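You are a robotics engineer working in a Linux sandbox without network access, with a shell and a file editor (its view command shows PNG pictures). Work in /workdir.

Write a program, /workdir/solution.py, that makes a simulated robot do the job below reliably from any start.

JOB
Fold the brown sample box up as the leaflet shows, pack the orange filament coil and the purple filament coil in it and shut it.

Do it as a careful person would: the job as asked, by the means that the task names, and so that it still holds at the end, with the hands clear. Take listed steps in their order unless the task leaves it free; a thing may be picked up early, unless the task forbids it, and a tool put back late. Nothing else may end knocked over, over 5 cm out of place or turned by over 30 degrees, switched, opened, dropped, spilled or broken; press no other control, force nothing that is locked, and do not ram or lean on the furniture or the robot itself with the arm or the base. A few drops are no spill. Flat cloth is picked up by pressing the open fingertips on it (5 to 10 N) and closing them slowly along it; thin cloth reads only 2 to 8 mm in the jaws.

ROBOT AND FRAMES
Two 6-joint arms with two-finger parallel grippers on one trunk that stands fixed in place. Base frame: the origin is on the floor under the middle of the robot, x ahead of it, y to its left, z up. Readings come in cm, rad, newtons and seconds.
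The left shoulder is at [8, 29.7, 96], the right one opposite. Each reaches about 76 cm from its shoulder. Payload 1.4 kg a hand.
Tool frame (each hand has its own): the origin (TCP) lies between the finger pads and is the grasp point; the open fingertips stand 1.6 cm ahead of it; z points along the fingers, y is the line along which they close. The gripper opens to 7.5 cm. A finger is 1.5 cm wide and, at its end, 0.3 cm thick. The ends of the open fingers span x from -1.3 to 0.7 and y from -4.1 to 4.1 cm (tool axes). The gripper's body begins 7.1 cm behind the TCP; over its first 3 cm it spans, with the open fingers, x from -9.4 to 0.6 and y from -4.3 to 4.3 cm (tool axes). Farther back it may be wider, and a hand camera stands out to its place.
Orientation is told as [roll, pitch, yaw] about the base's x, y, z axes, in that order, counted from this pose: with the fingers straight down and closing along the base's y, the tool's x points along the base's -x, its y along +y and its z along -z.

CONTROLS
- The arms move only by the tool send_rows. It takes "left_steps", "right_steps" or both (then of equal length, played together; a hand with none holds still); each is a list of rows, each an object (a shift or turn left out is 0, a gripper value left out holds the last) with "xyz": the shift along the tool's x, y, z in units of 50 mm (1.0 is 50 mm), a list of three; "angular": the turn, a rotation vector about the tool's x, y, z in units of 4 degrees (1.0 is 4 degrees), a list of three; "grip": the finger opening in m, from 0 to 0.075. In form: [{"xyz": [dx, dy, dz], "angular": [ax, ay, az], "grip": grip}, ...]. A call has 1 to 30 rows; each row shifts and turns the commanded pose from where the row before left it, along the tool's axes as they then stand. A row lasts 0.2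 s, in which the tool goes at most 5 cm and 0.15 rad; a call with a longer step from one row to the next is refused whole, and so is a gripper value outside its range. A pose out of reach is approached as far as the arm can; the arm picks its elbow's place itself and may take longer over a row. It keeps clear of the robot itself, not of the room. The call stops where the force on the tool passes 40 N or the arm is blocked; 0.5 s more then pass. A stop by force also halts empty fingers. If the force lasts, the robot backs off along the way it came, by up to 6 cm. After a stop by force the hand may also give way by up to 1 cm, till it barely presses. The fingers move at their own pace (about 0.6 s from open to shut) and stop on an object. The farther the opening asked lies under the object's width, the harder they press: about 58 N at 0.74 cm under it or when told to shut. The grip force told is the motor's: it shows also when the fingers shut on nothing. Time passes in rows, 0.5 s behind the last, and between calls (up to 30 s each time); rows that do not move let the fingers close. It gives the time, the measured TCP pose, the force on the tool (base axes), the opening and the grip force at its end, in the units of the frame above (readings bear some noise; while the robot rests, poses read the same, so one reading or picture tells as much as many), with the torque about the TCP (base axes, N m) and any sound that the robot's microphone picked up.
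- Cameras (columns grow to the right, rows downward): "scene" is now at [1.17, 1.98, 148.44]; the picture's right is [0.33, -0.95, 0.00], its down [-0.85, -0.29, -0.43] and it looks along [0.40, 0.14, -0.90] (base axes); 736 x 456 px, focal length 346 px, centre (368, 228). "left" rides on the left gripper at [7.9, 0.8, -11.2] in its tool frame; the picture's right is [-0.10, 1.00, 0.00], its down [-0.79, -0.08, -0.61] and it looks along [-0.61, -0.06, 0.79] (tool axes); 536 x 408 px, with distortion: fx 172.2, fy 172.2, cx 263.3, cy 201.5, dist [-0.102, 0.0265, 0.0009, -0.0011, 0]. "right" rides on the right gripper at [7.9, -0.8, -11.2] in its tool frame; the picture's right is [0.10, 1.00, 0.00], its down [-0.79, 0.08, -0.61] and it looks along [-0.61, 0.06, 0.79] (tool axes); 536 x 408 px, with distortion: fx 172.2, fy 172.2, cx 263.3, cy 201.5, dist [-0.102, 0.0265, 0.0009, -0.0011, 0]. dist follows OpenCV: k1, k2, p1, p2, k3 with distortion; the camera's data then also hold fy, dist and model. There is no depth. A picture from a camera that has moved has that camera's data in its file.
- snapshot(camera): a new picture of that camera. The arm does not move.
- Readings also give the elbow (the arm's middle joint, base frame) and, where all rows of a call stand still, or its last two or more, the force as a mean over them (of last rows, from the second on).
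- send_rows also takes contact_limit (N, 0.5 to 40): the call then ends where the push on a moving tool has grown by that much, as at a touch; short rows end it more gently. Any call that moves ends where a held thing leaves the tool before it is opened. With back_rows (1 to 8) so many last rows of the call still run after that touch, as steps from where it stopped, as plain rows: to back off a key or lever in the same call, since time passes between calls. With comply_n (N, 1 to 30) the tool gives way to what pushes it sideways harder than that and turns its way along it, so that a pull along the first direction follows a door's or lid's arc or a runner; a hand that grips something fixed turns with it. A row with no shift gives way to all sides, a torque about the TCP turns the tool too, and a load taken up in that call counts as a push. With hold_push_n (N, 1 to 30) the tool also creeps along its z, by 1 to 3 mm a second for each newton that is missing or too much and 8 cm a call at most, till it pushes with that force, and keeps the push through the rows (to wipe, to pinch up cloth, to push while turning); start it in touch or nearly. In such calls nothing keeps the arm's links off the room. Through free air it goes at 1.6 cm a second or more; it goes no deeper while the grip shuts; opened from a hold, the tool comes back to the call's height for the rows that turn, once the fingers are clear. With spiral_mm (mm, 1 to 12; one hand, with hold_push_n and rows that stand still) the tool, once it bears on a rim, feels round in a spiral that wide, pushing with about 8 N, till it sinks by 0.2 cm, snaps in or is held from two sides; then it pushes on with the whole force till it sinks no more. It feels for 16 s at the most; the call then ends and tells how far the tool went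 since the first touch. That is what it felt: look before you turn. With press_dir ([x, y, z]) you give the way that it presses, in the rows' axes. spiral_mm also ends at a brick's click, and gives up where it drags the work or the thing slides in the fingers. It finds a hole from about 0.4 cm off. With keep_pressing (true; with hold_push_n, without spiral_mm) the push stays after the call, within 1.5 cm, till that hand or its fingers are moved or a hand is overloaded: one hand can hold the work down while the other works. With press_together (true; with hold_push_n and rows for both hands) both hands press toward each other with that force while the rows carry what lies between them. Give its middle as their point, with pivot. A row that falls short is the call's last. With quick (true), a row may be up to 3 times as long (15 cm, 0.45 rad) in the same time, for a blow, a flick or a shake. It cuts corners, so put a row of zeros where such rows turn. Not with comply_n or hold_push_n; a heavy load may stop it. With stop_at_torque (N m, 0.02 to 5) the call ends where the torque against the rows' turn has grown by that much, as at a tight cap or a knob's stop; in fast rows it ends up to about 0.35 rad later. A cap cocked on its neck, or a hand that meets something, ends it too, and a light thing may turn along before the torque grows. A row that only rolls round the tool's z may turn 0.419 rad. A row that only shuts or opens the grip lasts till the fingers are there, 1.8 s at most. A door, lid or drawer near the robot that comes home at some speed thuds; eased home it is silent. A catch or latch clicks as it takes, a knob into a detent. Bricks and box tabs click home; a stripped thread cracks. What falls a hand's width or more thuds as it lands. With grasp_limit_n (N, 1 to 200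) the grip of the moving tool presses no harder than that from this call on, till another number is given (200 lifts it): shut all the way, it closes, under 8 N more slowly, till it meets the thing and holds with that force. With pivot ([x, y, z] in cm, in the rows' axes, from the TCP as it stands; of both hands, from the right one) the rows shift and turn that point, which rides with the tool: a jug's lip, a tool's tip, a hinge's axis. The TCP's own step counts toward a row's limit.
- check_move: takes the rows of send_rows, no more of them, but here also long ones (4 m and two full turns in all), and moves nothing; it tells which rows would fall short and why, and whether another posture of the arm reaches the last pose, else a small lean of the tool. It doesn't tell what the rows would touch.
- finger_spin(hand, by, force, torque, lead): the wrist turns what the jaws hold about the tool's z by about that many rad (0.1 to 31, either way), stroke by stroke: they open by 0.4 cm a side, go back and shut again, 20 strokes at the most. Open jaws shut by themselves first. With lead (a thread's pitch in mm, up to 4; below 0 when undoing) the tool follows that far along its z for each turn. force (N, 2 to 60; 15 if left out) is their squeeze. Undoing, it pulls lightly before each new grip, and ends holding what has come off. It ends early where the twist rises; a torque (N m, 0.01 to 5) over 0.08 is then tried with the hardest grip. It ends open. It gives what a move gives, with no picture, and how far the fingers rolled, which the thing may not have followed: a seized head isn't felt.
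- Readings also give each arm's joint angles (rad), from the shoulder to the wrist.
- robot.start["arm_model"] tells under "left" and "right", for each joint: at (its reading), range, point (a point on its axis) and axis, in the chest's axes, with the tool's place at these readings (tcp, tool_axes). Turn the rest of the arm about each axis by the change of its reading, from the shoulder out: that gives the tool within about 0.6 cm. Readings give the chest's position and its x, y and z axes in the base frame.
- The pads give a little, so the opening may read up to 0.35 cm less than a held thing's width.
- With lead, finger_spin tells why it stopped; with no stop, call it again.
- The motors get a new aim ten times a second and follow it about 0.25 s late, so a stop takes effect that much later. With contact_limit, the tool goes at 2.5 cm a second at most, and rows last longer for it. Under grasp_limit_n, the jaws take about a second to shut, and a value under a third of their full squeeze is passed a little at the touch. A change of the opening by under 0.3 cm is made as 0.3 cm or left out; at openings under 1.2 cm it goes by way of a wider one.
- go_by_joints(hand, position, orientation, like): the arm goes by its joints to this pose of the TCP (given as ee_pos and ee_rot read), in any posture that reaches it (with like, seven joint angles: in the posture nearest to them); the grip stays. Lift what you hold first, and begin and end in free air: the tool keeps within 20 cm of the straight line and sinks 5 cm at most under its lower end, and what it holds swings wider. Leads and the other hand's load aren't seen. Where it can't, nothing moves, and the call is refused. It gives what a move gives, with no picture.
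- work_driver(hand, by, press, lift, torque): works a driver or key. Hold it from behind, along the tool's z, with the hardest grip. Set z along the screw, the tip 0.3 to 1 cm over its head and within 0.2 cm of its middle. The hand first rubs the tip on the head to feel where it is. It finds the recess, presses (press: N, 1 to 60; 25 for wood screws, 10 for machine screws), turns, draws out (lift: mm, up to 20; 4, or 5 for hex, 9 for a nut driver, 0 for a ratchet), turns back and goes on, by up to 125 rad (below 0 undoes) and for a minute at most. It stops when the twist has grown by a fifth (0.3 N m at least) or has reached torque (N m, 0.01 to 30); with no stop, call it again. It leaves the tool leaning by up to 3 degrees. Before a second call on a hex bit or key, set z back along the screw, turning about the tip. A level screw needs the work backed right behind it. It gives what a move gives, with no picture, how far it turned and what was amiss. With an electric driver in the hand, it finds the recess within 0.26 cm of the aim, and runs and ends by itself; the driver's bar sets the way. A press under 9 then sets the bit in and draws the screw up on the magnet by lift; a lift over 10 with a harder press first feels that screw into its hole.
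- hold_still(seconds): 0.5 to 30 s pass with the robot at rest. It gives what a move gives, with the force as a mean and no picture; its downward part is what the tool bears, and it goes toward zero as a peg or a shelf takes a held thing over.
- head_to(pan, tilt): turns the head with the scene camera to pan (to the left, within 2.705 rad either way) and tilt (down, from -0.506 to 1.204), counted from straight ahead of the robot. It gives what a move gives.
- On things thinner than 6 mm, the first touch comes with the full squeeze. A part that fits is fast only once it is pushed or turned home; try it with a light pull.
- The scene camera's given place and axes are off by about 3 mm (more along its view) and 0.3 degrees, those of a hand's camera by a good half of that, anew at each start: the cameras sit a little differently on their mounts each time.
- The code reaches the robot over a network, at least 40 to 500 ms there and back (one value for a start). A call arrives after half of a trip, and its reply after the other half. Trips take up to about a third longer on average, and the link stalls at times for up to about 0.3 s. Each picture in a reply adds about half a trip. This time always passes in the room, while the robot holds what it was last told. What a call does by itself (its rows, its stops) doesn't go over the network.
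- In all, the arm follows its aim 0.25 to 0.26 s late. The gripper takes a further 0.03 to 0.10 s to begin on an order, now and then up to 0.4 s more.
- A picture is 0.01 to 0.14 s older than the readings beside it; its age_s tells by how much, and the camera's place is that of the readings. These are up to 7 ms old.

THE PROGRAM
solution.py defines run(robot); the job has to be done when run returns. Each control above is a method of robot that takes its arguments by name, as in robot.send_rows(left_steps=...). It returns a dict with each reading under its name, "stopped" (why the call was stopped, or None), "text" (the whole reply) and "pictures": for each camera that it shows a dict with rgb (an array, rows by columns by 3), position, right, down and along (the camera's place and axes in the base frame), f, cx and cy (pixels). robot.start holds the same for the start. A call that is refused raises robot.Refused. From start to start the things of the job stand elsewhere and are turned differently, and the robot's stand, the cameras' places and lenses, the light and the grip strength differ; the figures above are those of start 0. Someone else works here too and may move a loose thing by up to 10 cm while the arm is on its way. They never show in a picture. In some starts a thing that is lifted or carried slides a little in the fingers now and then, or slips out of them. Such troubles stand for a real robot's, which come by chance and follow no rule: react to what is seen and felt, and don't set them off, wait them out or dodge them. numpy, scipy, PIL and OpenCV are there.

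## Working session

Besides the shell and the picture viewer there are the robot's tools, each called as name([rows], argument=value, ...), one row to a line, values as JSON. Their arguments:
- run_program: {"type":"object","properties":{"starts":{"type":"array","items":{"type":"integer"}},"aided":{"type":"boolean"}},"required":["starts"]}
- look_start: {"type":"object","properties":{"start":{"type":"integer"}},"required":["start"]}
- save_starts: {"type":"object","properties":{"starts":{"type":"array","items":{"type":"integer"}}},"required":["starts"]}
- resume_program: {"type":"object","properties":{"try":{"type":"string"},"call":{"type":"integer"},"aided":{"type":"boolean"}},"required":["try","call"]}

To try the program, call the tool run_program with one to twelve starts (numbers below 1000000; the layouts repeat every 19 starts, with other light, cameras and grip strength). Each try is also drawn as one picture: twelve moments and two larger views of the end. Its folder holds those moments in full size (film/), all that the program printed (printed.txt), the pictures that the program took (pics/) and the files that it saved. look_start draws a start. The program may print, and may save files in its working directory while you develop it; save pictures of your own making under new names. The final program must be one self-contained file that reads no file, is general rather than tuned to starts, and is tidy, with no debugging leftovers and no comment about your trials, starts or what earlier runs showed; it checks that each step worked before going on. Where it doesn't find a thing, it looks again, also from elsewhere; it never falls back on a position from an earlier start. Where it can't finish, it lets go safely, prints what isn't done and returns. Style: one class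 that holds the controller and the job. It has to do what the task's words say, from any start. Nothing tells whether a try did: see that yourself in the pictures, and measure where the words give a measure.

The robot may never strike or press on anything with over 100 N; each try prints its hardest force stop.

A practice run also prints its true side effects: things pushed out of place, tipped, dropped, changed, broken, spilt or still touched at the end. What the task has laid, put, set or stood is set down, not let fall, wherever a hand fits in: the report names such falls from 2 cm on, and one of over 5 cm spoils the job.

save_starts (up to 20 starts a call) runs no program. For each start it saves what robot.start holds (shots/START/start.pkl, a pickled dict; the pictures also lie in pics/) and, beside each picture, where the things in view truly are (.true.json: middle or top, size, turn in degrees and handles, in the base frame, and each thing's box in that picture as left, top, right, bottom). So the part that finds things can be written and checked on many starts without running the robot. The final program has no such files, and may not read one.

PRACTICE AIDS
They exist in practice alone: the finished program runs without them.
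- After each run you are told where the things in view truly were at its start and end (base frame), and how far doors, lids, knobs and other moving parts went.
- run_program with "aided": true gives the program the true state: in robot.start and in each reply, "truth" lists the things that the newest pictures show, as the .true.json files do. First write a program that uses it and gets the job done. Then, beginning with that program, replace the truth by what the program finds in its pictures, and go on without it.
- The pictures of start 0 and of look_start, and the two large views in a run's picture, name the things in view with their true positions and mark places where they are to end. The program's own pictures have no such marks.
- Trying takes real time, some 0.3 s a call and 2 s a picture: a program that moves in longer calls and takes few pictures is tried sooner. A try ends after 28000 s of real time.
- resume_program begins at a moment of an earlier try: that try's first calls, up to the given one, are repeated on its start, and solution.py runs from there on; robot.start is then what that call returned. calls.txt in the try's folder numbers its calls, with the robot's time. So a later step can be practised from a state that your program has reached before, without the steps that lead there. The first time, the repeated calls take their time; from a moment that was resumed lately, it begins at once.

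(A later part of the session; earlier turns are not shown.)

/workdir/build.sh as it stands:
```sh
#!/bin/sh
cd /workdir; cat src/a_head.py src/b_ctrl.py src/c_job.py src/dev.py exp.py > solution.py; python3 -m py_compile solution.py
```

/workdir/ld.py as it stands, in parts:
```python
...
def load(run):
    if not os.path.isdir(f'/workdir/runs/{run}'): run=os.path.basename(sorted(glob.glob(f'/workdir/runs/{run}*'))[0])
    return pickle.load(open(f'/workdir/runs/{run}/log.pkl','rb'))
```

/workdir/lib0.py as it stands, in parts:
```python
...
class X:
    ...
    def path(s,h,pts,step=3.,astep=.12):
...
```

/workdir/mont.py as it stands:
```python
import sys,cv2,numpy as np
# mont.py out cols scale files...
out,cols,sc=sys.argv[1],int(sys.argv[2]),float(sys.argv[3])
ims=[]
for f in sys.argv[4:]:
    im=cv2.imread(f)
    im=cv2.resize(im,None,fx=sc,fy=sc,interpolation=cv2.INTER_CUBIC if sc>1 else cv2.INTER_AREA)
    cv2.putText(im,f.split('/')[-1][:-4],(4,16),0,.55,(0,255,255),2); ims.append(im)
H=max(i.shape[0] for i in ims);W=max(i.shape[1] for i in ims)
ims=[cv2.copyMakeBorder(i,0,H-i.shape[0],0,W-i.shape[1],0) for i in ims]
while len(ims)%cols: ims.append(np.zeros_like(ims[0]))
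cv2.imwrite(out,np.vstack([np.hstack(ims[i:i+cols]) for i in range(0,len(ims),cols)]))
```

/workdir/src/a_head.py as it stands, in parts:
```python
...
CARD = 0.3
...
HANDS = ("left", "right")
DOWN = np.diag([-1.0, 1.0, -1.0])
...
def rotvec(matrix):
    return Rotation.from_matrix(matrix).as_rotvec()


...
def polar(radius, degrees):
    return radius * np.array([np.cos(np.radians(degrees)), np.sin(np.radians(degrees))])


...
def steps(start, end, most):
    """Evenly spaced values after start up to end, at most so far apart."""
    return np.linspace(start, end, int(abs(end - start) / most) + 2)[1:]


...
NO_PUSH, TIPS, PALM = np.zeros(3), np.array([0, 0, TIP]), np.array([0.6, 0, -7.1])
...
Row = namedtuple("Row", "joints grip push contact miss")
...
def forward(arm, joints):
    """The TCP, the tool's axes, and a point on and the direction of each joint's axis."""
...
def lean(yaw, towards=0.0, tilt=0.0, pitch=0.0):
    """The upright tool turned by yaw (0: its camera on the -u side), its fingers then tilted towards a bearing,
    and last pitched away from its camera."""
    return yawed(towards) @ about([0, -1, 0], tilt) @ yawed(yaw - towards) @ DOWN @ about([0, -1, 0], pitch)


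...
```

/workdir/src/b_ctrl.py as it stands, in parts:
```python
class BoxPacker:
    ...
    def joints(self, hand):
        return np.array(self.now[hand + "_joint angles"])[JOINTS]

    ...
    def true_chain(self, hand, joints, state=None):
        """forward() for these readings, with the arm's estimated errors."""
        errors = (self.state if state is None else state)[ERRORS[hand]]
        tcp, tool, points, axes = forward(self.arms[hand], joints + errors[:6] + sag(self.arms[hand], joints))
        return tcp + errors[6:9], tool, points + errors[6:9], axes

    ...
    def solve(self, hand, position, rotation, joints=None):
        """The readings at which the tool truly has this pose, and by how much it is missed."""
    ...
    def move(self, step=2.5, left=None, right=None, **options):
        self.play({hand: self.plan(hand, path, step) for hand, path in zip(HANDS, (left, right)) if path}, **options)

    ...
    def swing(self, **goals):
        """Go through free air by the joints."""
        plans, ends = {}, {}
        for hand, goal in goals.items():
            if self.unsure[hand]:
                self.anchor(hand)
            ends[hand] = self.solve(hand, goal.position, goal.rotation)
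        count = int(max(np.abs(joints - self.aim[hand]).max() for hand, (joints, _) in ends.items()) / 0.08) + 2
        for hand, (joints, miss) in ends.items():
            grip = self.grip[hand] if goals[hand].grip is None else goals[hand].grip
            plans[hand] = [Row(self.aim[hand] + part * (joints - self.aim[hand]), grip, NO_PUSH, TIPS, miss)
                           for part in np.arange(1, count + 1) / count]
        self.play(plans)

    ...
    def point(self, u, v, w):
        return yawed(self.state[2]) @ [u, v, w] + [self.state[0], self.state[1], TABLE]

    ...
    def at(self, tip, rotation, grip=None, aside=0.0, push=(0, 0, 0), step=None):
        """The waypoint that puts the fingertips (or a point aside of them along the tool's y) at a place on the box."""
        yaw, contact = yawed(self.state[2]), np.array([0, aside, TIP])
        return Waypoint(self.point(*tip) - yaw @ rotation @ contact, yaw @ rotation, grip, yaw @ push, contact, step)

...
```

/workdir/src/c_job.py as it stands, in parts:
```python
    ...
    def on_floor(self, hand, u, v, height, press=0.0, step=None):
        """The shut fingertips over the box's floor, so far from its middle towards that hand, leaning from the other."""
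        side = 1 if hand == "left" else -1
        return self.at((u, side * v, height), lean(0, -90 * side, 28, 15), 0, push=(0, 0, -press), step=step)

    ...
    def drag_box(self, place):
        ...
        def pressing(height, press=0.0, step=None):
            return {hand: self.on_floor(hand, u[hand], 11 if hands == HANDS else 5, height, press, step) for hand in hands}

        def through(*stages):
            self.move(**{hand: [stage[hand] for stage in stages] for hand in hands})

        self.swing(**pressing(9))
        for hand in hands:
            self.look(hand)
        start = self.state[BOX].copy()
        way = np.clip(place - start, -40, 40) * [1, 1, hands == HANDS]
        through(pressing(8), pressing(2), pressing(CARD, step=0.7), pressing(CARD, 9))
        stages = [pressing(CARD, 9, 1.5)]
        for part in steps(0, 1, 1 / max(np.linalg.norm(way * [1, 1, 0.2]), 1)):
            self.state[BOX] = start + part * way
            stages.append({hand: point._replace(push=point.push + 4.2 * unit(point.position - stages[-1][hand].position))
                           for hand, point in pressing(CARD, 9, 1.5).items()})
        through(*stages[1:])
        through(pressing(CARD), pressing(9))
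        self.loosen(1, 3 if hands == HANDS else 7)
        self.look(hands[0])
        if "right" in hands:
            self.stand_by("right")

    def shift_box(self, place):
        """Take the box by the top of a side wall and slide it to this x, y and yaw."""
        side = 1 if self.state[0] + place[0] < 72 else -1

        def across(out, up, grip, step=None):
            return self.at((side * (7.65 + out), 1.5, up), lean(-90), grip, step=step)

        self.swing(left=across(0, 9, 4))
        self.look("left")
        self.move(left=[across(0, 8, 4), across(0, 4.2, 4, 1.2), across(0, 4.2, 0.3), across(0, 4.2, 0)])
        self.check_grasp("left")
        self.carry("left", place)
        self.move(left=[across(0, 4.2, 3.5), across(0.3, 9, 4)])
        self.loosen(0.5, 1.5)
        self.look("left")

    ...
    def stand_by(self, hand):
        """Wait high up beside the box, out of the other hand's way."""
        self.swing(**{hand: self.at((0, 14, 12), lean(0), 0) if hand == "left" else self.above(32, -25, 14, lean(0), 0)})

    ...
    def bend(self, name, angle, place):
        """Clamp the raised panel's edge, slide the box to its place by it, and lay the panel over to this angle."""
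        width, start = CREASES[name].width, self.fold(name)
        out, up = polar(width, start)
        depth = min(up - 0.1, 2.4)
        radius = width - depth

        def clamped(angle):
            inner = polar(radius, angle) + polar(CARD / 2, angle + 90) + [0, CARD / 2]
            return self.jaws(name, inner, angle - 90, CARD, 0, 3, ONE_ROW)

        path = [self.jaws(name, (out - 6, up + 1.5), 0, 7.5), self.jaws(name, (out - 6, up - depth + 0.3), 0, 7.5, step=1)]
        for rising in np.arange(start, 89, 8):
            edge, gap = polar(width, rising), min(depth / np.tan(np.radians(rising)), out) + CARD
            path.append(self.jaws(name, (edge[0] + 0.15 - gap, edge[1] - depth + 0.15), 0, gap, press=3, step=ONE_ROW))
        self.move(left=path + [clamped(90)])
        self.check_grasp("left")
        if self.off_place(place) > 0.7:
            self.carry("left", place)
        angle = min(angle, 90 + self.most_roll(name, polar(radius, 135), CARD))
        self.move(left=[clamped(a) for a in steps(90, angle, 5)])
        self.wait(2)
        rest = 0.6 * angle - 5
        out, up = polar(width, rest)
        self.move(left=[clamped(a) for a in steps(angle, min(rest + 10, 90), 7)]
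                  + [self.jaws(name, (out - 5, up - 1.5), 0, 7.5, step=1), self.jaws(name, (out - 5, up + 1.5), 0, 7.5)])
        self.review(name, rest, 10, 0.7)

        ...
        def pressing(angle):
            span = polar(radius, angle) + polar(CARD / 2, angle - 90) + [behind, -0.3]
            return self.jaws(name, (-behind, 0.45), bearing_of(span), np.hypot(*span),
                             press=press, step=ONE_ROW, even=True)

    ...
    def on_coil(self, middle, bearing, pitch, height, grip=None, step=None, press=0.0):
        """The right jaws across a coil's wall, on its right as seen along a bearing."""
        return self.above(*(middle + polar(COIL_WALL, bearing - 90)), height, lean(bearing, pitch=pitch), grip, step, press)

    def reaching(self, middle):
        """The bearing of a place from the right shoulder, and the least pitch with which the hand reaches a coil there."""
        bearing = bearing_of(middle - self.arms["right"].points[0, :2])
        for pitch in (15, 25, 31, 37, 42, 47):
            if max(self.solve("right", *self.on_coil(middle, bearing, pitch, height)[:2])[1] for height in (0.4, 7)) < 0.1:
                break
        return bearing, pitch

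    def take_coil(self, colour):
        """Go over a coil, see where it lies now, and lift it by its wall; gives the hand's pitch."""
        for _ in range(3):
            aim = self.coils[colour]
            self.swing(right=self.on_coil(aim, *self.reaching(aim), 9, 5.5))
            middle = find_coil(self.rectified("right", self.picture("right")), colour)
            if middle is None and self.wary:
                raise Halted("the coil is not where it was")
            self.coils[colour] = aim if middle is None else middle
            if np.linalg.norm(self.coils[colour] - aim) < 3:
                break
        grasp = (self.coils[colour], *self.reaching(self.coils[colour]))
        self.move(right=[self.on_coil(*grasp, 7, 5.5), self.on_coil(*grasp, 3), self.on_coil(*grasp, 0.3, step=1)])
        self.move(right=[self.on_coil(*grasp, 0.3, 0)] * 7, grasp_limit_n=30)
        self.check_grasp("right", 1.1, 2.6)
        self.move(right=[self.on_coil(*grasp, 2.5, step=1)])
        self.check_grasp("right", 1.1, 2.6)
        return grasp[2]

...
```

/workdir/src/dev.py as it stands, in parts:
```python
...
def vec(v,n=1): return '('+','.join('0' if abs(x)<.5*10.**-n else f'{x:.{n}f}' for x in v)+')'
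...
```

View /workdir/runs/066_start0/film.png

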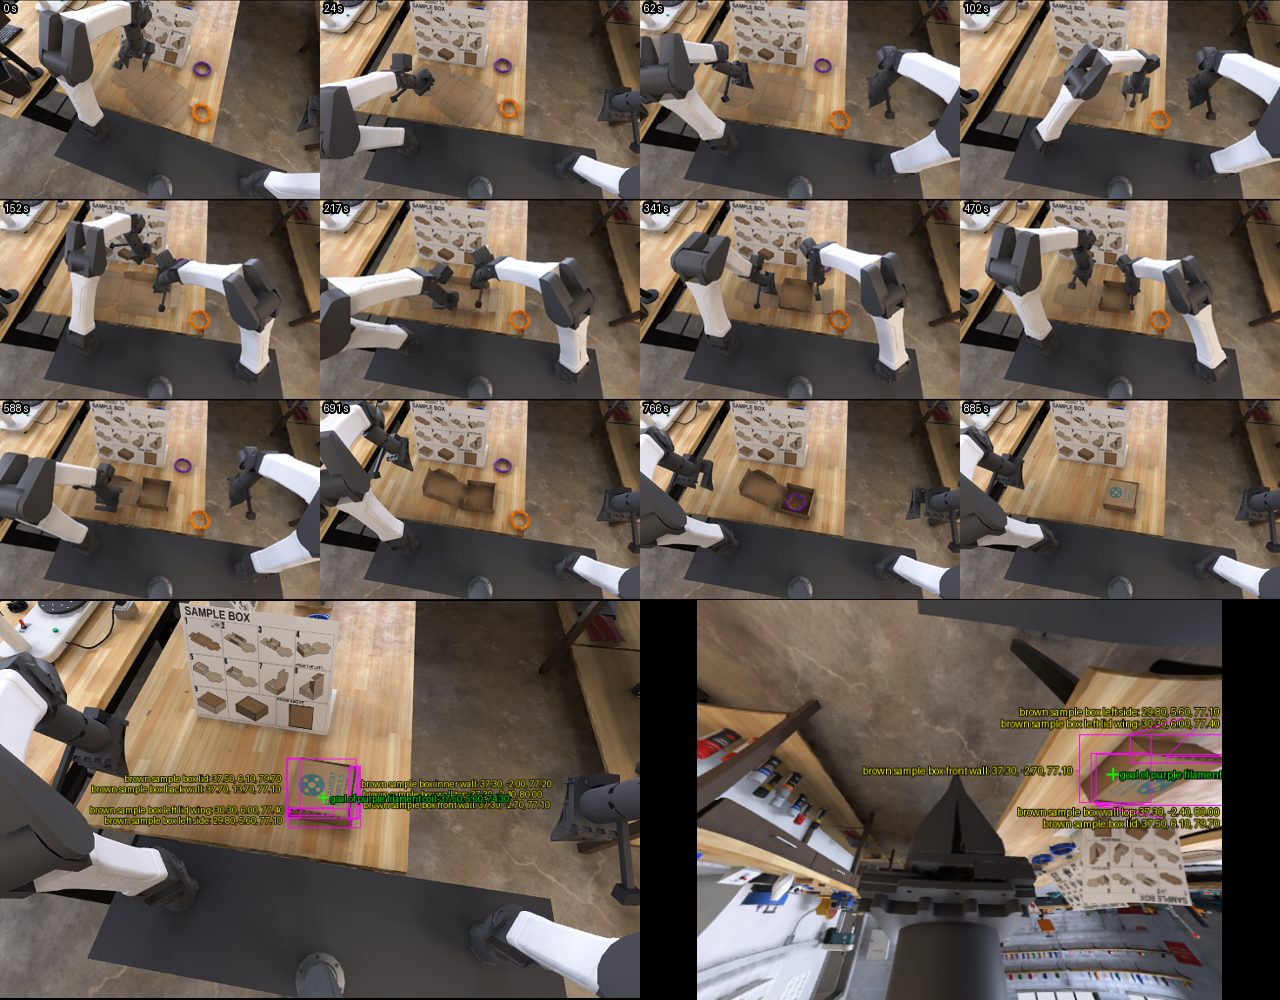

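```bash
cd /workdir && cat ld.py; cat > t2.py <<'E'
from ld import *
log=load('066_start4')
for e in log:
    if e['n'] in (31,32) :
        r=e['reply']; print(e['n'],e['call'])
        for h in HANDS:
            print(h,'sent',vec(e['sent'][h][0]),'read',r.get(h+'_ee_pos'),'aim',vec(e['aim'][h],2),'bias',vec(e['bias'][h],2),'lead',vec(e['lead'][h]),'J',r.get(h+'_joint angles'))
        if e['call']=='send_rows':
            for a in e['kw']['right_steps']: print(vec(np.array(a['xyz'])*5),vec(np.array(a['angular'])*4))
E
python3 t2.py; python3 tr.py 066_start0 315 345 t;  python3 tr.py 066_start9 50 85 t
```

```text
exec(''.join(open('/workdir/src/'+f).read() for f in sorted(__import__('os').listdir('/workdir/src')) if f.endswith('.py')))
import glob
def load(run):
    if not os.path.isdir(f'/workdir/runs/{run}'): run=os.path.basename(sorted(glob.glob(f'/workdir/runs/{run}*'))[0])
    return pickle.load(open(f'/workdir/runs/{run}/log.pkl','rb'))
31 snapshot
left sent (36.4,39.5,83.7) read None aim (-0.54,0.47,1.90,0.78,1.00,-0.49) bias (0,0,0,0,0,0) lead (-1.0,1.0,-1.0,1.0,-1.0,1.0) J None
right sent (37.6,17.9,84.4) read None aim (0.88,0.86,1.24,0.49,1.46,0.93) bias (0,0,0,0,0,0) lead (1.0,1.0,-1.0,-1.0,-1.0,1.0) J None
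32 send_rows
left sent (34.9,41.3,72.3) read [36.43, 39.65, 75.84] aim (-0.54,0.68,1.98,0.50,1.00,-0.49) bias (0,0.03,0.01,-0.05,0.10,-0.03) lead (-1.0,1.0,1.0,-1.0,1.0,-1.0) J [-0.539, 0.661, 0.0, 1.977, 0.515, 0.993, -0.483]
right sent (34.0,9.6,69.1) read [37.47, 16.24, 76.2] aim (0.86,1.01,1.33,0.28,1.42,0.97) bias (0,0.06,0.04,0.12,0.07,-0.03) lead (-1.0,1.0,1.0,1.0,1.0,-1.0) J [0.864, 1.0, 0.0, 1.337, 0.278, 1.421, 0.976]
(0.5,-2.4,0.6) (1.7,2.8,4.2)
(0.3,-1.0,1.7) (0,0,0)
(0.3,-1.0,1.7) (0,0,0)
(0.3,-1.0,1.7) (0,0,0)
(0.1,-0.3,0.5) (0,0,0)
(0.1,-0.3,0.5) (0,0,0)
(0.1,-0.3,0.5) (0,0,0)
(1.3,-3.9,0.5) (8.2,1.8,-0.5)
(1.0,-2.3,0.8) (4.1,1.4,-1.1)
(1.0,-2.1,0.8) (4.1,1.5,-0.1)
#315 R(0,-4.1,8.0) d(-0.4,-0.1,-0.2) F(1,0,2) g1.6
#316 R(0,-4.2,0.6) d(-0.2,0.1,0) F(2,0,5) g1.6
#317 R(0,-4.2,10.0) d(-0.4,-0.2,-0.6) F(0,-2,-2) g2.7
#318 see r 0.62 err(0.6,0.3,0.1) Wn:99/91
#318 coil orange (37.2,6.8) true ([36.6, 6.5, 75.1], 0)
DONE 318 the orange coil is not in the bo |
#319 R(25.5,-15.0,8.9) d(0.2,-0.3,-0.8) F(3,0,1) g5.5
#320 coil purple (61.5,-3.7) true ([61.1, -3.7, 74.8], 0)
#321 R(25.2,-15.1,15.6) d(0.1,-0.3,-0.6) F(1,1,-2) g7.5 MISS 0.8
#322 R(-10.8,-46.7,20.0) d(-0.3,0.3,0.1) F(3,-1,2) g7.5
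#323 coil purple (61.5,-3.7) true ([61.1, -3.7, 74.8], 0)
HALT 323 pack_coil take_coil take_coil : the coil is not where it was
#324 L(-10.0,39.3,20.0) d(0.2,0,0.3) F(4,1,1) g0.0 R(-11.1,-46.5,20.0) d(-0.3,0.1,0.1) F(3,-1,2) g7.5
#325 see s 0.72 err(0.5,0.2,0.9) Wn:99/91
#325 see s 0.69 err(0.8,0.2,1.2) Wn:99/91
#325 see s 0.73 err(0.4,0.3,0.6) Wn:99/91
#325 see s 0.39 err(15.3,1.0,18.1) Wn:99/91
#326 R(25.5,-15.2,8.9) d(0.1,0.6,0.2) F(-5,-2,1) g5.5
#328 R(25.8,-15.2,0.3) d(-0.3,0.3,1.0) F(-15,-4,6) g5.5
#329 R(25.8,-15.2,0.3) d(-0.1,0.4,0.2) F(-10,-3,3) g1.7
#330 R(25.8,-15.2,2.5) d(-0.9,0.1,-1.7) F(2,2,-4) g1.7
#330 coil purple (61.5,-3.7) true ([59.1, -4.3, 75.1], 3)
#331 R(25.7,-15.2,10.0) d(0.1,0.4,0.4) F(-2,0,-1) g1.7 MISS 0.3
#332 R(0,-4.0,10.0) d(-0.2,0.1,-0.4) F(4,6,-1) g1.7  box(34.1,7.7,-6.5)
#333 see r 0.39 err(3.2,-1.0,7.8) Wn:99/91
#333 see r 0.55 err(0.3,0.5,0.1) Wn:99/91
#334 R(0,-4.1,8.0) d(-0.8,-0.4,-0.5) F(-1,-2,1) g1.7
#335 R(0,-4.2,2.3) d(-0.4,0.1,0) F(1,0,6) g1.7
#336 R(0,-4.2,10.0) d(-0.3,0.1,-0.2) F(0,-1,-3) g2.7
#337 see r 0.61 err(0.4,0.5,0.2) Wn:99/91
#337 coil purple (33.9,8.9) true ([33.2, 8.4, 76.8], 0)
DONE 337 the purple coil is not in the bo |
TEXT left hand OOR: row 16 (row 16: the arm would meet the other arm; short by 1.9 cm and 0.07 rad)
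TEXT left hand OOR: row 1 (row 1: the arm would meet the other arm; short by 2.1 cm and 0.087 rad)
#339 L(-2.5,11.6,12.0) d(0,0,0) F(1,0,3) g4.0 back=29
HALT 339 close_lid bring_box shift_box swing : a pose is out of reach
#340 L(-2.5,11.6,15.4) d(0.8,3.8,1.0) F(-1,-1,-2) g7.5
#342 R(-0.1,-4.1,15.6) d(-0.3,0.1,-0.2) F(0,-1,-4) g7.5
#343 L(-11.7,36.7,20.0) d(-0.3,-0.4,0.2) F(3,2,0) g7.5 R(-2.2,-48.9,20.0) d(-0.4,0.3,0) F(4,0,2) g7.5
#344 see s 0.65 err(0.5,0.4,-0.3) back:35/29 lid:7/0 flap:58/70 Wn:99/91
#344 see s 0.74 err(0.5,0.2,0.9) Wn:98/91
#344 see s 0.51 err(0.5,0.7,-1.8) back:38/29 lid:6/0 flap:57/70 Wn:99/91
#344 see s 0.28 err(33.1,26.1,18.4) back:50/29 lid:35/0 Wn:99/91
#345 L(-7.6,1.4,9.0) d(-0.1,-0.1,-0.5) F(-2,2,2) g4.0 flap=71
#50 R(-8.2,-43.1,13.9) d(-0.2,-0.1,-0.1) F(5,1,1) g0.0
DONE 50 the blank cannot be brought with |
#51 L(-2.0,-17.5,8.9) d(-0.5,-0.1,0.1) F(-6,5,-1) g7.5
#52 L(-2.0,-13.6,4.0) d(-0.1,-0.3,0) F(0,-1,2) g7.5
#53 see l 0.63 err(-0.1,0.2,0.2)
#54 L(-2.0,-13.3,0.3) d(0.2,-0.4,0) F(0,0,4) g7.5
#55 L(-2.0,-14.2,0.3) d(0.2,0.4,-0.4) F(-1,-5,18) g5.2 top=5 inner=42
#56 L(-2.0,-13.6,5.5) d(-0.4,0.3,0.2) F(-6,6,0) g7.5 top=0 inner=16
#57 see l 0.72 err(-0.3,0.1,0.0)
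#58 L(-2.0,-13.2,0.3) d(0.3,-0.4,0.1) F(1,-1,4) g7.5
#59 L(-2.0,-14.2,0.3) d(0.4,0.4,-0.4) F(0,-4,19) g5.0 top=3 inner=61
#60 L(-2.0,-13.6,5.5) d(0,-0.4,0.1) F(-4,5,0) g7.5 top=0 inner=28
#61 see l 0.68 err(-0.2,0.1,0.3)
#62 L(-2.0,-14.4,3.5) d(0.2,0,0.5) F(3,-5,6) g0.2 top=7 inner=82
#63 L(-2.0,-14.6,3.5) d(-0.1,0.3,0.6) F(-6,5,3) g0.2  box(38.4,16.5,0)
#64 L(-2.0,-14.8,3.5) d(0.1,0.2,0.5) F(-6,4,5) g0.2 inner=76
TEXT stopped in row 8 (left hand): the force on the tool passed its limit at 40 N (the readings are from after the stop); CMD=MEAS
#66 L(3.6,-17.2,4.3) d(0,0,0) F(5,-7,1) g1.7 MISS 4.5 top=0 inner=48 box(43.9,13.3,-7.1)
#67 L(3.2,-20.7,7.5) d(1.2,-1.9,-1.5) F(-5,7,-6) g7.5 inner=42 box(43.9,12.1,-6.7)
#69 see l 0.25 err(-5.9,3.9,6.7) inner:35/42
#69 see l 0.28 err(-5.9,3.9,6.7) inner:35/42
HALT 69 crease review look : the box is not where it was
#70 L(4.3,-22.5,15.3) d(1.3,-1.5,-0.4) F(0,-1,-4) g7.5 MISS 1.1
#71 R(-5.6,-40.8,15.4) d(-0.2,-0.4,0) F(0,0,-2) g0.0
#73 L(-11.1,30.1,20.0) d(0,0.2,0.1) F(4,1,2) g7.5 R(-11.2,-55.9,20.0) d(0.5,-0.1,0.3) F(4,1,2) g0.0
#74 see s 0.85 err(0.0,0.6,0.6)
#74 see s 0.28 err(-11.8,1.6,6.9) inner:27/42
#74 see s 0.26 err(-11.8,7.6,9.9) inner:27/42
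#74 see s 0.30 err(33.8,10.3,15.9) inner:27/42
DONE 74 a panel does not stay up: inner |
#75 L(-5.0,11.1,9.0) d(-0.9,-0.1,-0.7) F(-5,0,0) g0.0 R(-2.8,-11.1,8.9) d(-0.4,0,-0.2) F(-5,-4,1) g0.0
#76 see l 0.76 err(0.0,0.6,0.3)
#77 see r 0.79 err(-0.1,0.6,0.3)
#78 L(-5.0,11.0,0.3) d(-0.1,0.3,-0.1) F(1,-1,13) g0.0 R(-2.7,-11.0,0.3) d(-0.4,-0.2,-0.1) F(1,1,10) g0.0
#79 L(-5.0,11.0,0.3) d(0.3,0.8,-0.1) F(6,-1,10) g0.0 R(-2.7,-11.0,0.3) d(-0.3,-0.2,0.1) F(7,-2,7) g0.0  box(39.0,15.0,-2.2)
#80 L(-5.0,11.0,9.0) d(0.3,0,0.1) F(-1,0,-3) g0.0 R(-2.7,-11.0,9.0) d(0.6,-0.5,-0.1) F(1,-0,-2) g0.0
#81 see l 0.82 err(-0.1,0.7,0.3)
#82 R(-5.0,-40.8,13.9) d(-0.2,0,-0.1) F(4,1,1) g0.0
#83 L(10.5,2.8,8.8) d(-0.1,-0.4,0.1) F(-8,2,0) g7.5
#84 L(6.7,3.0,4.0) d(-0.1,-0.3,-0.2) F(1,0,2) g7.5
#85 see l 0.67 err(0.0,0.5,0.2)
```

```bash
cd /workdir && cat > t3.py <<'E'
from ld import *
rows=[]
for run in sorted(glob.glob('/workdir/runs/06[3-6]*')):
    try: log=pickle.load(open(run+'/log.pkl','rb'))
    except Exception: continue
    for e in log:
        if e['call']!='send_rows': continue
        r=e['reply']
        for h in HANDS:
            if h+'_steps' not in e['kw']: continue
            d=e['sent'][h][0]-np.array(r[h+'_ee_pos']); R=Rotation.from_euler('xyz',r[h+'_ee_rot']).as_matrix()@DOWN
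            a=np.linalg.norm(rotvec(R.T@e['sent'][h][1]))
            st=r['stopped'] or ''
            if np.linalg.norm(d)>8.5 or 'blocked' in st and h in st: rows.append((round(float(np.linalg.norm(d)),1),os.path.basename(run),e['n'],h[0],vec(d),round(a,2),vec(e['bias'][h],2),vec(r[h+'_contact_force'],0),len(e['kw'][h+'_steps']),st[:60]))
    del log
rows.sort()
print(len(rows))
for r in rows:
    if 'blocked' in r[-1]: print(*r)
print()
ok=[r for r in rows if not r[-1]]
for r in ok[::max(1,len(ok)//25)]: print(*r)
E
python3 t3.py; ls runs/066_start0/pics | sed -n '1,3p'; ls runs/066_start0/pics | tail -n 60 | tr '\n' ' '
```

```text
207
10.2 066_start4 52 r (-3.3,-6.7,-6.9) 0.3 (0,0.06,0.04,0.12,0.06,-0.03) (-1,-2,3) 10 stopped in row 10 (right hand): the arm was blocked (hand on
10.2 066_start4 62 r (-3.4,-6.6,-6.9) 0.3 (0,0.06,0.04,0.12,0.06,-0.03) (-1,-1,4) 10 stopped in row 10 (right hand): the arm was blocked (hand on
10.3 066_start4 32 r (-3.5,-6.6,-7.1) 0.3 (0,0.06,0.04,0.12,0.07,-0.03) (-1,-2,3) 10 stopped in row 10 (right hand): the arm was blocked (hand on
10.3 066_start4 42 r (-3.3,-6.8,-7.0) 0.3 (0,0.06,0.04,0.12,0.06,-0.03) (-1,-1,4) 10 stopped in row 10 (right hand): the arm was blocked (hand on
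11.6 065_start16 114 l (-9.9,2.2,-5.6) 0.4 (0,0.08,0.06,0.26,-0.17,0.06) (-1,-0,4) 2 stopped in row 2 (left hand): the arm was blocked (hand on s
11.9 065_start13 92 l (-8.6,2.4,-7.8) 0.36 (0,0.08,0.05,0.28,-0.11,0.06) (0,0,2) 9 stopped in row 9 (left hand): the arm was blocked (hand on s

8.5 065_start12 275 r (-3.8,-5.1,-5.7) 0.26 (0,0.05,0.03,0.11,0.06,-0.02) (-2,0,11) 1 
8.6 064_start12 277 r (-3.8,-5.2,-5.7) 0.26 (0,0.05,0.03,0.11,0.06,-0.02) (0,1,10) 1 
8.6 066_start10 50 l (-3.2,4.6,-6.5) 0.24 (0,0.08,0.04,0.09,0.25,-0.07) (-2,-3,23) 23 
8.7 065_start13 187 r (-4.5,-4.6,-5.9) 0.25 (0,0.07,0.04,0.20,-0.12,0) (0,0,22) 3 
8.8 065_start16 31 r (-6.1,-3.9,-5.0) 0.27 (0.02,0.06,0.05,0.21,-0.03,-0.02) (8,1,10) 4 
8.8 066_start13 199 r (-4.5,-4.5,-6.1) 0.28 (0.02,0.09,0.05,0.17,0.18,-0.05) (4,3,13) 3 
8.9 064_start12 228 l (5.6,-0.4,-6.9) 0.3 (0,0.05,0,-0.39,-0.04,-0.07) (-6,-2,20) 23 
9.0 063_start12 104 r (-3.7,-5.7,-5.8) 0.28 (0,0.05,0.03,0.13,0.04,-0.02) (-1,0,9) 1 
9.0 065_start31 60 l (5.3,-1.5,-7.1) 0.31 (0,0.05,0.01,-0.39,0.03,-0.07) (-8,1,20) 23 
9.1 065_start31 56 l (5.4,-1.6,-7.1) 0.31 (0,0.05,0.01,-0.39,0.03,-0.07) (-5,0,20) 23 
9.3 065_start35 108 r (-3.5,-6.0,-6.2) 0.29 (0,0.05,0.03,0.14,0.03,-0.02) (-1,0,9) 1 
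9.6 065_start31 169 r (-4.7,-4.0,-7.4) 0.31 (0.02,0.08,0.04,0.14,0.20,-0.06) (0,-3,18) 2 
9.8 063_start12 171 r (-4.9,-4.0,-7.5) 0.32 (0.02,0.08,0.04,0.16,0.19,-0.06) (2,-3,18) 3 
9.9 066_start0 159 l (-6.8,5.0,-5.1) 0.33 (0,0.07,0.04,0.14,0.17,-0.05) (-1,1,22) 4 
10.2 064_start12 154 l (-7.0,4.9,-5.7) 0.35 (0,0.08,0.04,0.13,0.19,-0.05) (-1,0,23) 4 
10.4 066_start9 326 l (-9.4,-1.8,-4.2) 0.36 (0,0.09,0.06,0.21,-0.10,0.04) (2,-0,20) 29 
10.6 066_start10 34 r (-7.8,-5.6,-4.5) 0.3 (0.02,0.06,0.05,0.24,-0.03,-0.03) (6,3,9) 3 
10.9 065_start12 257 l (-9.6,-1.0,-5.1) 0.36 (0,0.07,0.05,0.31,-0.07,0.06) (2,2,19) 22 
11.1 066_start10 269 l (-8.6,-0.4,-7.0) 0.35 (0,0.06,0.04,0.32,-0.05,0.06) (-5,-3,26) 23 
11.5 065_start13 192 r (-6.3,-6.2,-7.3) 0.34 (0,0.09,0.06,0.25,-0.16,0) (1,1,28) 3 
11.6 066_start6 58 r (-4.2,-5.8,-9.1) 0.27 (0,0.04,0.03,0.14,0.04,-0.02) (2,0,2) 10 
11.7 065_start12 245 l (-9.5,-0.7,-6.8) 0.39 (0,0.06,0.04,0.32,-0.05,0.06) (-1,-0,22) 23 
11.8 066_start6 59 r (-4.3,-6.0,-9.2) 0.28 (0,0.04,0.03,0.14,0.04,-0.02) (0,0,2) 7 
11.9 066_start0 63 l (-8.9,2.8,-7.4) 0.36 (0,0.08,0.05,0.29,-0.14,0.07) (-2,1,24) 23 
11.9 066_start6 48 r (-4.5,-6.0,-9.2) 0.29 (0,0.04,0.03,0.14,0.04,-0.02) (1,-1,3) 5 
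12.0 066_start0 338 l (-6.0,-9.6,-3.9) 0.51 (0,0,0,0,0,0) (0,0,3) 21 
000_left.json
000_left.png
000_right.json
314_left.json 314_left.png 320_left.json 320_left.png 325_left.json 325_left.png 328_left.json 328_left.png 332_left.json 332_left.png 336_right.json 336_right.png 340_left.json 340_left.png 345_left.json 345_left.png 350_right.json 350_right.png 353_scene.json 353_scene.png 355_right.json 355_right.png 361_right.json 361_right.png 365_right.json 365_right.png 367_right.json 367_right.png 370_scene.json 370_scene.png 372_scene.json 372_scene.png 374_right.json 374_right.png 380_right.json 380_right.png 384_right.json 384_right.png 392_scene.json 392_scene.png 394_left.json 394_left.png 398_left.json 398_left.png 400_right.json 400_right.png 410_right.json 410_right.png 419_right.json 419_right.png 427_right.json 427_right.png 429_right.json 429_right.png 439_right.json 439_right.png 448_right.json 448_right.png 456_right.json 456_right.png 
```

```bash
cd /workdir && cat > t3.py <<'E'
from ld import *
rows=[]
for run in sorted(glob.glob('/workdir/runs/06[0-6]*'))+sorted(glob.glob('/workdir/runs/05*')):
    try: log=pickle.load(open(run+'/log.pkl','rb'))
    except Exception: continue
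    prev={h:np.zeros(3) for h in HANDS}
    for e in log:
        if e['call']!='send_rows':
            if e['call']=='go_by_joints': prev[e['kw']['hand']]=np.zeros(3)
            continue
        r=e['reply']; st=r['stopped'] or ''
        for h in HANDS:
            d=e['sent'][h][0]-np.array(r[h+'_ee_pos'])
            if h+'_steps' in e['kw'] and 'out of reach' not in r['text']:
                g=np.linalg.norm(d-prev[h])
                if g>7.5 or 'blocked' in st and h in st: rows.append((round(float(g),1),round(float(np.linalg.norm(d)),1),round(float(np.linalg.norm(prev[h])),1),os.path.basename(run),e['n'],h[0],vec(r[h+'_contact_force'],0),len(e['kw'][h+'_steps']),st[:60]))
            prev[h]=np.zeros(3) if st else d
    del log
rows.sort()
print(len(rows))
for r in rows:
    if 'blocked' in r[-1]: print(*r)
print()
ok=[r for r in rows if not r[-1]]
for r in ok[-16:]: print(*r)
E
python3 t3.py; python3 mont.py v/a.png 2 1.0 runs/066_start0/pics/367_right.png runs/066_start0/pics/374_right.png runs/066_start0/pics/380_right.png runs/066_start0/pics/384_right.png
```

```text
699
0.8 11.5 10.8 050_start18 83 l (0,-1,4) 2 stopped in row 2 (left hand): the arm was blocked (hand on s
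0.8 11.6 10.9 065_start16 114 l (-1,-0,4) 2 stopped in row 2 (left hand): the arm was blocked (hand on s
7.7 12.8 5.2 050_start13 175 r (-2,-1,6) 5 stopped in row 5 (right hand): the arm was blocked (hand on 
10.7 10.2 1.1 066_start4 52 r (-1,-2,3) 10 stopped in row 10 (right hand): the arm was blocked (hand on
10.7 10.2 1.2 066_start4 62 r (-1,-1,4) 10 stopped in row 10 (right hand): the arm was blocked (hand on
10.7 10.7 0.0 050_start13 82 l (-1,0,0) 4 stopped in row 4 (left hand): the arm was blocked (hand on s
10.8 10.3 1.1 066_start4 32 r (-1,-2,3) 10 stopped in row 10 (right hand): the arm was blocked (hand on
10.8 10.3 1.1 066_start4 42 r (-1,-1,4) 10 stopped in row 10 (right hand): the arm was blocked (hand on
11.9 11.9 0.0 065_start13 92 l (0,0,2) 9 stopped in row 9 (left hand): the arm was blocked (hand on s

11.4 0.8 12.0 065_start12 92 l (-9,1,1) 16 
11.4 10.4 1.5 066_start10 32 r (0,3,10) 11 
11.6 10.4 1.6 066_start9 326 l (2,-0,20) 29 
11.6 10.5 1.5 066_start10 282 l (0,-1,19) 29 
11.6 11.6 0.0 055_start16 114 l (-3,1,24) 10 
11.8 10.8 1.4 064_start12 258 l (4,2,17) 22 
11.8 10.9 1.4 065_start12 257 l (2,2,19) 22 
11.8 11.8 0.0 056_start16 105 l (2,0,21) 5 
11.9 13.0 1.6 052_start31 150 r (-2,2,-2) 12 
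12.0 10.6 1.7 056_start16 122 l (5,1,18) 22 
12.0 10.8 1.7 050_start18 82 l (8,2,14) 23 
12.1 10.9 1.7 065_start16 113 l (8,1,14) 23 
12.5 1.6 11.1 066_start13 270 l (0,-1,-3) 11 
12.8 11.1 2.1 066_start13 268 l (1,0,19) 29 
12.9 13.1 0.3 063_start12 162 r (-5,-8,6) 19 
16.0 16.8 1.6 051_start31 150 r (-2,2,-2) 12 
```

View /workdir/v/a.png

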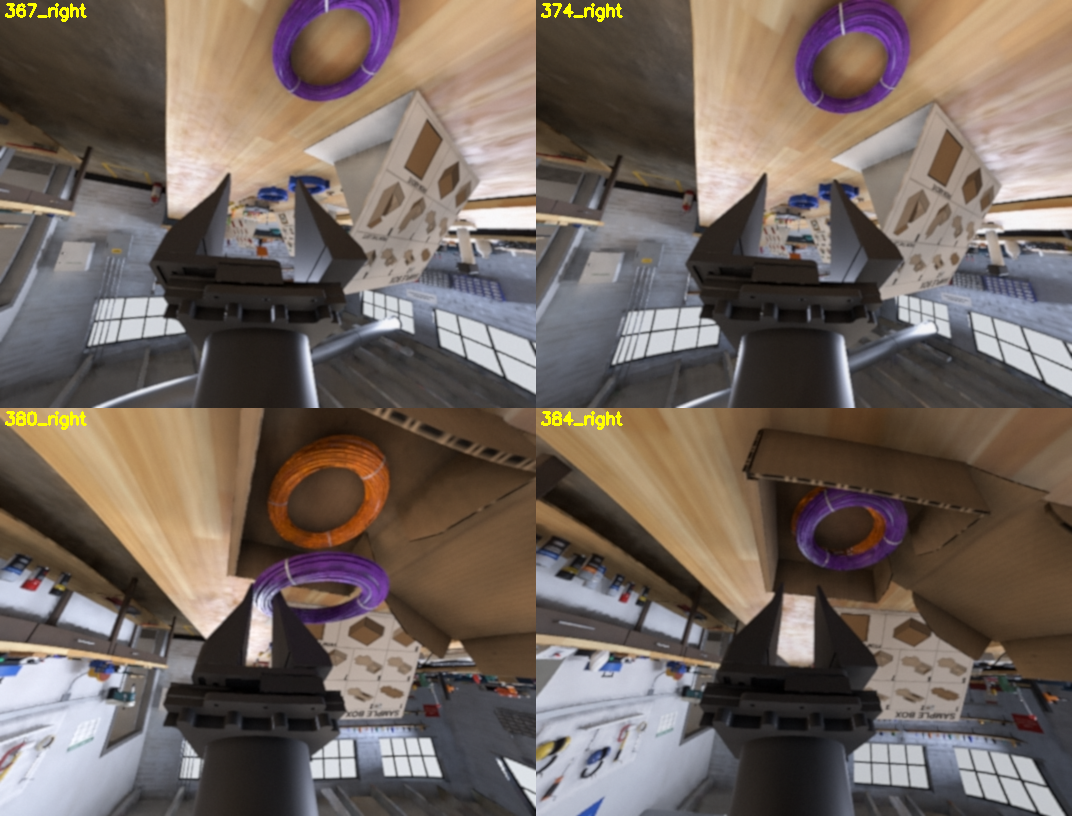

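```bash
cd /workdir && cat > t2.py <<'E'
from ld import *
log=load('066_start0'); arms=log[0]['arms']
prev=None
for i,e in enumerate(log):
    if e['call']=='send_rows' and prev is not None:
        for h in HANDS:
            a,b=prev['aim'][h],e['aim'][h]
            if np.abs(a-b).max()>.4:
                z=[(lambda p,R:(p+R@TIPS)[2]-74)(*forward(arms[h],a+t*(b-a))[:2]) for t in np.linspace(0,1,11)]
                if min(z[0],z[-1])-min(z)>1: print(e['n'],h,vec(z))
    prev=e
E
python3 t2.py
python3 - <<'E'
p='src/c_job.py'; s=open(p).read()
def rep(a,b):
    global s
    assert s.count(a)==1,a
    s=s.replace(a,b)
rep('''        return self.at((u, side * v, height), lean(0, -90 * side, 28, 15), 0, push=(0, 0, -press), step=step)''',
'''        pitch = np.interp(self.point(u, side * v, 0)[0], [27, 34], [-10, 15])  # near the trunk, the camera must stay clear of it
        return self.at((u, side * v, height), lean(0, -90 * side, 28, pitch), 0, push=(0, 0, -press), step=step)''')
rep('''            return {hand: self.on_floor(hand, u[hand], 11 if hands == HANDS else 5, height, press, step) for hand in hands}

        def through(*stages):
            self.move(**{hand: [stage[hand] for stage in stages] for hand in hands})
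''','''            return {hand: self.on_floor(hand, u[hand], 11 if hands == HANDS else 5, height,
                                        press * (9 if hand == "left" else 7), step) for hand in hands}

        def through(*stages):
            self.move(**{hand: [stage[hand] for stage in stages] for hand in hands})
''')
rep('''pressing(CARD, step=0.7), pressing(CARD, 9))
        stages = [pressing(CARD, 9, 1.5)]''','''pressing(CARD, step=0.7), pressing(CARD, 1))
        stages = [pressing(CARD, 1, 1.5)]''')
rep('''for hand, point in pressing(CARD, 9, 1.5).items()})''','''for hand, point in pressing(CARD, 1, 1.5).items()})''')
rep('''[clamped(a) for a in steps(angle, min(rest + 10, 90), 7)]''','''[clamped(a) for a in steps(angle, 82, 7)]''')
rep('''        self.swing(left=across(0, 9, 4))
''','''        self.stand_by("right")
        self.swing(left=across(0, 9, 4))
''')
rep('''            self.swing(right=self.on_coil(aim, *self.reaching(aim), 9, 5.5))
''','''            bearing, pitch = self.reaching(aim)
            self.swing(right=self.on_coil(aim - polar((pitch - 15) / 6, bearing), bearing, pitch, 9, 5.5))
''')
open(p,'w').write(s)
p='src/b_ctrl.py'; s=open(p).read()
rep('''        """Go through free air by the joints."""''','''        """Go through free air by the joints, the fingertips no lower than at both ends."""''')
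rep('''            plans[hand] = [Row(self.aim[hand] + part * (joints - self.aim[hand]), grip, NO_PUSH, TIPS, miss)
                           for part in np.arange(1, count + 1) / count]
''','''            path = np.linspace(self.aim[hand], joints, count + 1)
            poses = [self.true_chain(hand, between)[:2] for between in path]
            heights = np.array([(position + rotation @ TIPS)[2] for position, rotation in poses])
            for index in np.flatnonzero(heights < heights[[0, -1]].min() - 0.2):
                position, rotation = poses[index]
                lifted = position + [0, 0, heights[[0, -1]].min() - heights[index]]
                path[index] = self.solve(hand, lifted, rotation, path[index])[0]
            plans[hand] = [Row(between, grip, NO_PUSH, TIPS, miss) for between in path[1:]]
''')
open(p,'w').write(s)
E
sh build.sh; python3 dry.py 3 4 6 9 0 18
```

```text
59 left (0.1,-0.7,-1.2,-1.5,-1.6,-1.4,-1.1,-0.5,0.2,1.2,2.4)
60 left (2.4,1.5,1.0,0.6,0.5,0.7,1.1,1.8,2.7,3.9,5.3)
63 left (0.1,-0.7,-1.2,-1.6,-1.7,-1.5,-1.2,-0.6,0.2,1.1,2.3)
64 left (2.3,1.4,0.9,0.5,0.4,0.6,1.1,1.7,2.7,3.9,5.3)
68 left (3.5,2.9,2.4,2.1,1.9,1.8,1.8,1.9,2.1,2.4,2.8)
163 right (1.7,0.1,-1.1,-1.8,-1.9,-1.4,-0.2,1.5,3.9,6.8,10.2)
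165 right (12.1,11.2,10.6,10.1,9.9,9.9,10.1,10.5,11.1,11.8,12.6)
190 right (-0.1,-0.6,-1.0,-1.3,-1.4,-1.3,-1.1,-0.8,-0.2,0.5,1.4)
235 left (-0.1,-1.0,-1.7,-2.2,-2.3,-2.3,-1.9,-1.3,-0.5,0.6,2.0)
236 left (2.0,0.9,0.1,-0.3,-0.4,-0.2,0.2,1.0,2.1,3.5,5.1)
239 left (-0.1,-1.1,-1.8,-2.2,-2.4,-2.3,-2.0,-1.4,-0.5,0.6,1.9)
240 left (1.9,0.8,0.1,-0.4,-0.5,-0.3,0.2,1.0,2.1,3.5,5.1)
245 left (2.5,1.5,0.8,0.2,-0.1,-0.3,-0.3,0,0.4,1.1,2.0)
247 left (2.0,1.3,0.9,0.7,0.7,1.0,1.6,2.4,3.4,4.6,6.0)
381 left (7.2,6.8,6.4,6.2,6.2,6.2,6.4,6.7,7.2,7.7,8.3)
   put orange (29.4,-21.4) -> (30.3,-26.6) 15
3 far 34 near 38 front 38 t=738 n=341 {}
   put orange (33.0,2.0) -> (29.1,-14.6) 15
4 far 36 near 38 front 38 t=743 n=341 {}
   put purple (45.0,-15.1) -> (51.7,-15.5) 15
6 far 34 near 38 front 38 t=743 n=345 {'twist_earr': 0.9}
   put orange (39.0,-9.7) -> (50.9,-14.3) 15
9 far 38 near 38 front 38 t=752 n=346 {}
   put orange (30.9,-7.0) -> (29.4,-14.6) 15
0 far 38 near 38 front 38 t=740 n=344 {'twist_earr': 0.9}
18 far 36 near 38 front 38 t=717 n=332 {}
```

```bash
cd /workdir && cat > t2.py <<'E'
from ld import *
log=load('066_start0'); arms=log[0]['arms']
a=[e for e in log if e['n']==331][0]['aim']['right']; b=[e for e in log if e['n']==332][0]['aim']['right']
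for t in np.linspace(0,1,8):
    p,R=forward(arms['right'],a+t*(b-a))[:2]
    print(vec(p+R@TIPS),vec(p+R@[7.9,-.8,-11.2]),vec(p+R@[0,4.55,1.6]),vec(R[:,2],2))
e=[e for e in log if e['n']==332][0]; print(e['reply']['text'][:600])
for e in log:
    if 326<=e['n']<=334:
        print(e['n'],e['call'],e['reply'].get('clock'),[(t['name'],t['centre'],t['yaw'],t['tilt']) for t in e['reply'].get('truth',[]) if t['name'] in('brown sample box','purple filament coil','orange filament coil')])
E
python3 t2.py
```

```text
(62.9,-8.7,83.2) (51.5,-15.4,90.5) (60.8,-4.7,83.2) (0.44,0.22,-0.87)
(60.0,-5.6,83.5) (48.5,-11.5,91.2) (58.2,-1.4,83.5) (0.42,0.19,-0.89)
(56.8,-3.0,83.7) (45.1,-8.1,91.7) (55.2,1.3,83.7) (0.42,0.15,-0.90)
(53.2,-0.9,83.8) (41.2,-5.2,92.0) (51.9,3.5,83.8) (0.41,0.11,-0.90)
(49.3,0.6,83.9) (37.2,-2.8,92.1) (48.3,5.0,83.8) (0.42,0.08,-0.90)
(45.3,1.5,83.8) (32.9,-1.1,92.0) (44.5,6.0,83.7) (0.43,0.04,-0.90)
(41.3,1.7,83.7) (28.6,-0.1,91.6) (40.8,6.3,83.5) (0.45,0.01,-0.89)
(37.3,1.4,83.4) (24.3,0.2,91.0) (37.0,5.9,83.2) (0.47,-0.02,-0.88)
clock: 744.9
left_ee_pos: [26.07, 45.8, 95.64]
left_ee_rot: [0.012, -0.265, -0.04]
left_contact_force: [2.5, 0.6, 1.4]
left_wrist_torque: [-0.11, 0.02, 0.08]
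left_finger_gap: 0.0
left_grip_force: 39.6
left_joint angles: [-0.663, -0.129, 0.0, 2.023, 1.035, 1.408, -0.686]
left_elbow: [4.92, 29.1, 122.19]
right_ee_pos: [36.31, 1.44, 84.39]
right_ee_rot: [-0.061, -0.473, 0.099]
right_contact_force: [4.3, 5.9, -1.2]
right_wrist_torque: [-0.05, 0.12, 0.07]
right_finger_gap: 1.67
right_grip_force: 26.7
right_joint angles: [0.88, 0.572, 0.0, 1.644, 0.62, 1.943, 0.737]
right_elbow: [16.4, -17.51, 118.2
326 send_rows 732.5 [('brown sample box', [36.9, 6.4, 74.1], 1.0, 0), ('orange filament coil', [36.6, 6.5, 75.1], 138.0, 0), ('purple filament coil', [61.1, -3.7, 74.8], 91.0, 0)]
327 snapshot None [('brown sample box', [36.9, 6.4, 74.1], 1.0, 0), ('orange filament coil', [36.6, 6.5, 75.1], 138.0, 0), ('purple filament coil', [61.1, -3.7, 74.8], 91.0, 0)]
328 send_rows 734.5 [('brown sample box', [36.9, 6.4, 74.1], 1.0, 0), ('orange filament coil', [36.6, 6.5, 75.1], 138.0, 0), ('purple filament coil', [61.1, -3.7, 74.8], 91.0, 0)]
329 send_rows 738.2 [('brown sample box', [36.9, 6.4, 74.1], 1.0, 0), ('orange filament coil', [36.6, 6.5, 75.1], 138.0, 0), ('purple filament coil', [60.2, -3.9, 74.9], 103.0, 0)]
330 send_rows 739.4 [('brown sample box', [36.9, 6.4, 74.1], 1.0, 0), ('orange filament coil', [36.6, 6.5, 75.1], 138.0, 0), ('purple filament coil', [59.1, -4.3, 75.1], 103.0, 3)]
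331 send_rows 740.9 [('brown sample box', [36.9, 6.4, 74.1], 1.0, 0), ('orange filament coil', [36.6, 6.5, 75.1], 138.0, 0), ('purple filament coil', [60.5, -3.8, 84.7], 103.0, 2)]
332 send_rows 744.9 [('brown sample box', [34.1, 7.7, 74.1], -7.0, 0), ('orange filament coil', [34.1, 7.7, 75.1], 131.0, 0), ('purple filament coil', [36.3, 6.9, 84.0], 81.0, 1)]
333 snapshot None [('brown sample box', [34.1, 7.7, 74.1], -7.0, 0), ('orange filament coil', [34.1, 7.7, 75.1], 131.0, 0), ('purple filament coil', [36.4, 6.9, 84.1], 80.0, 1)]
334 send_rows 746.5 [('brown sample box', [34.1, 7.7, 74.1], -7.0, 0), ('orange filament coil', [34.1, 7.7, 75.1], 131.0, 0), ('purple filament coil', [32.6, 8.0, 81.9], 74.0, 2)]
```

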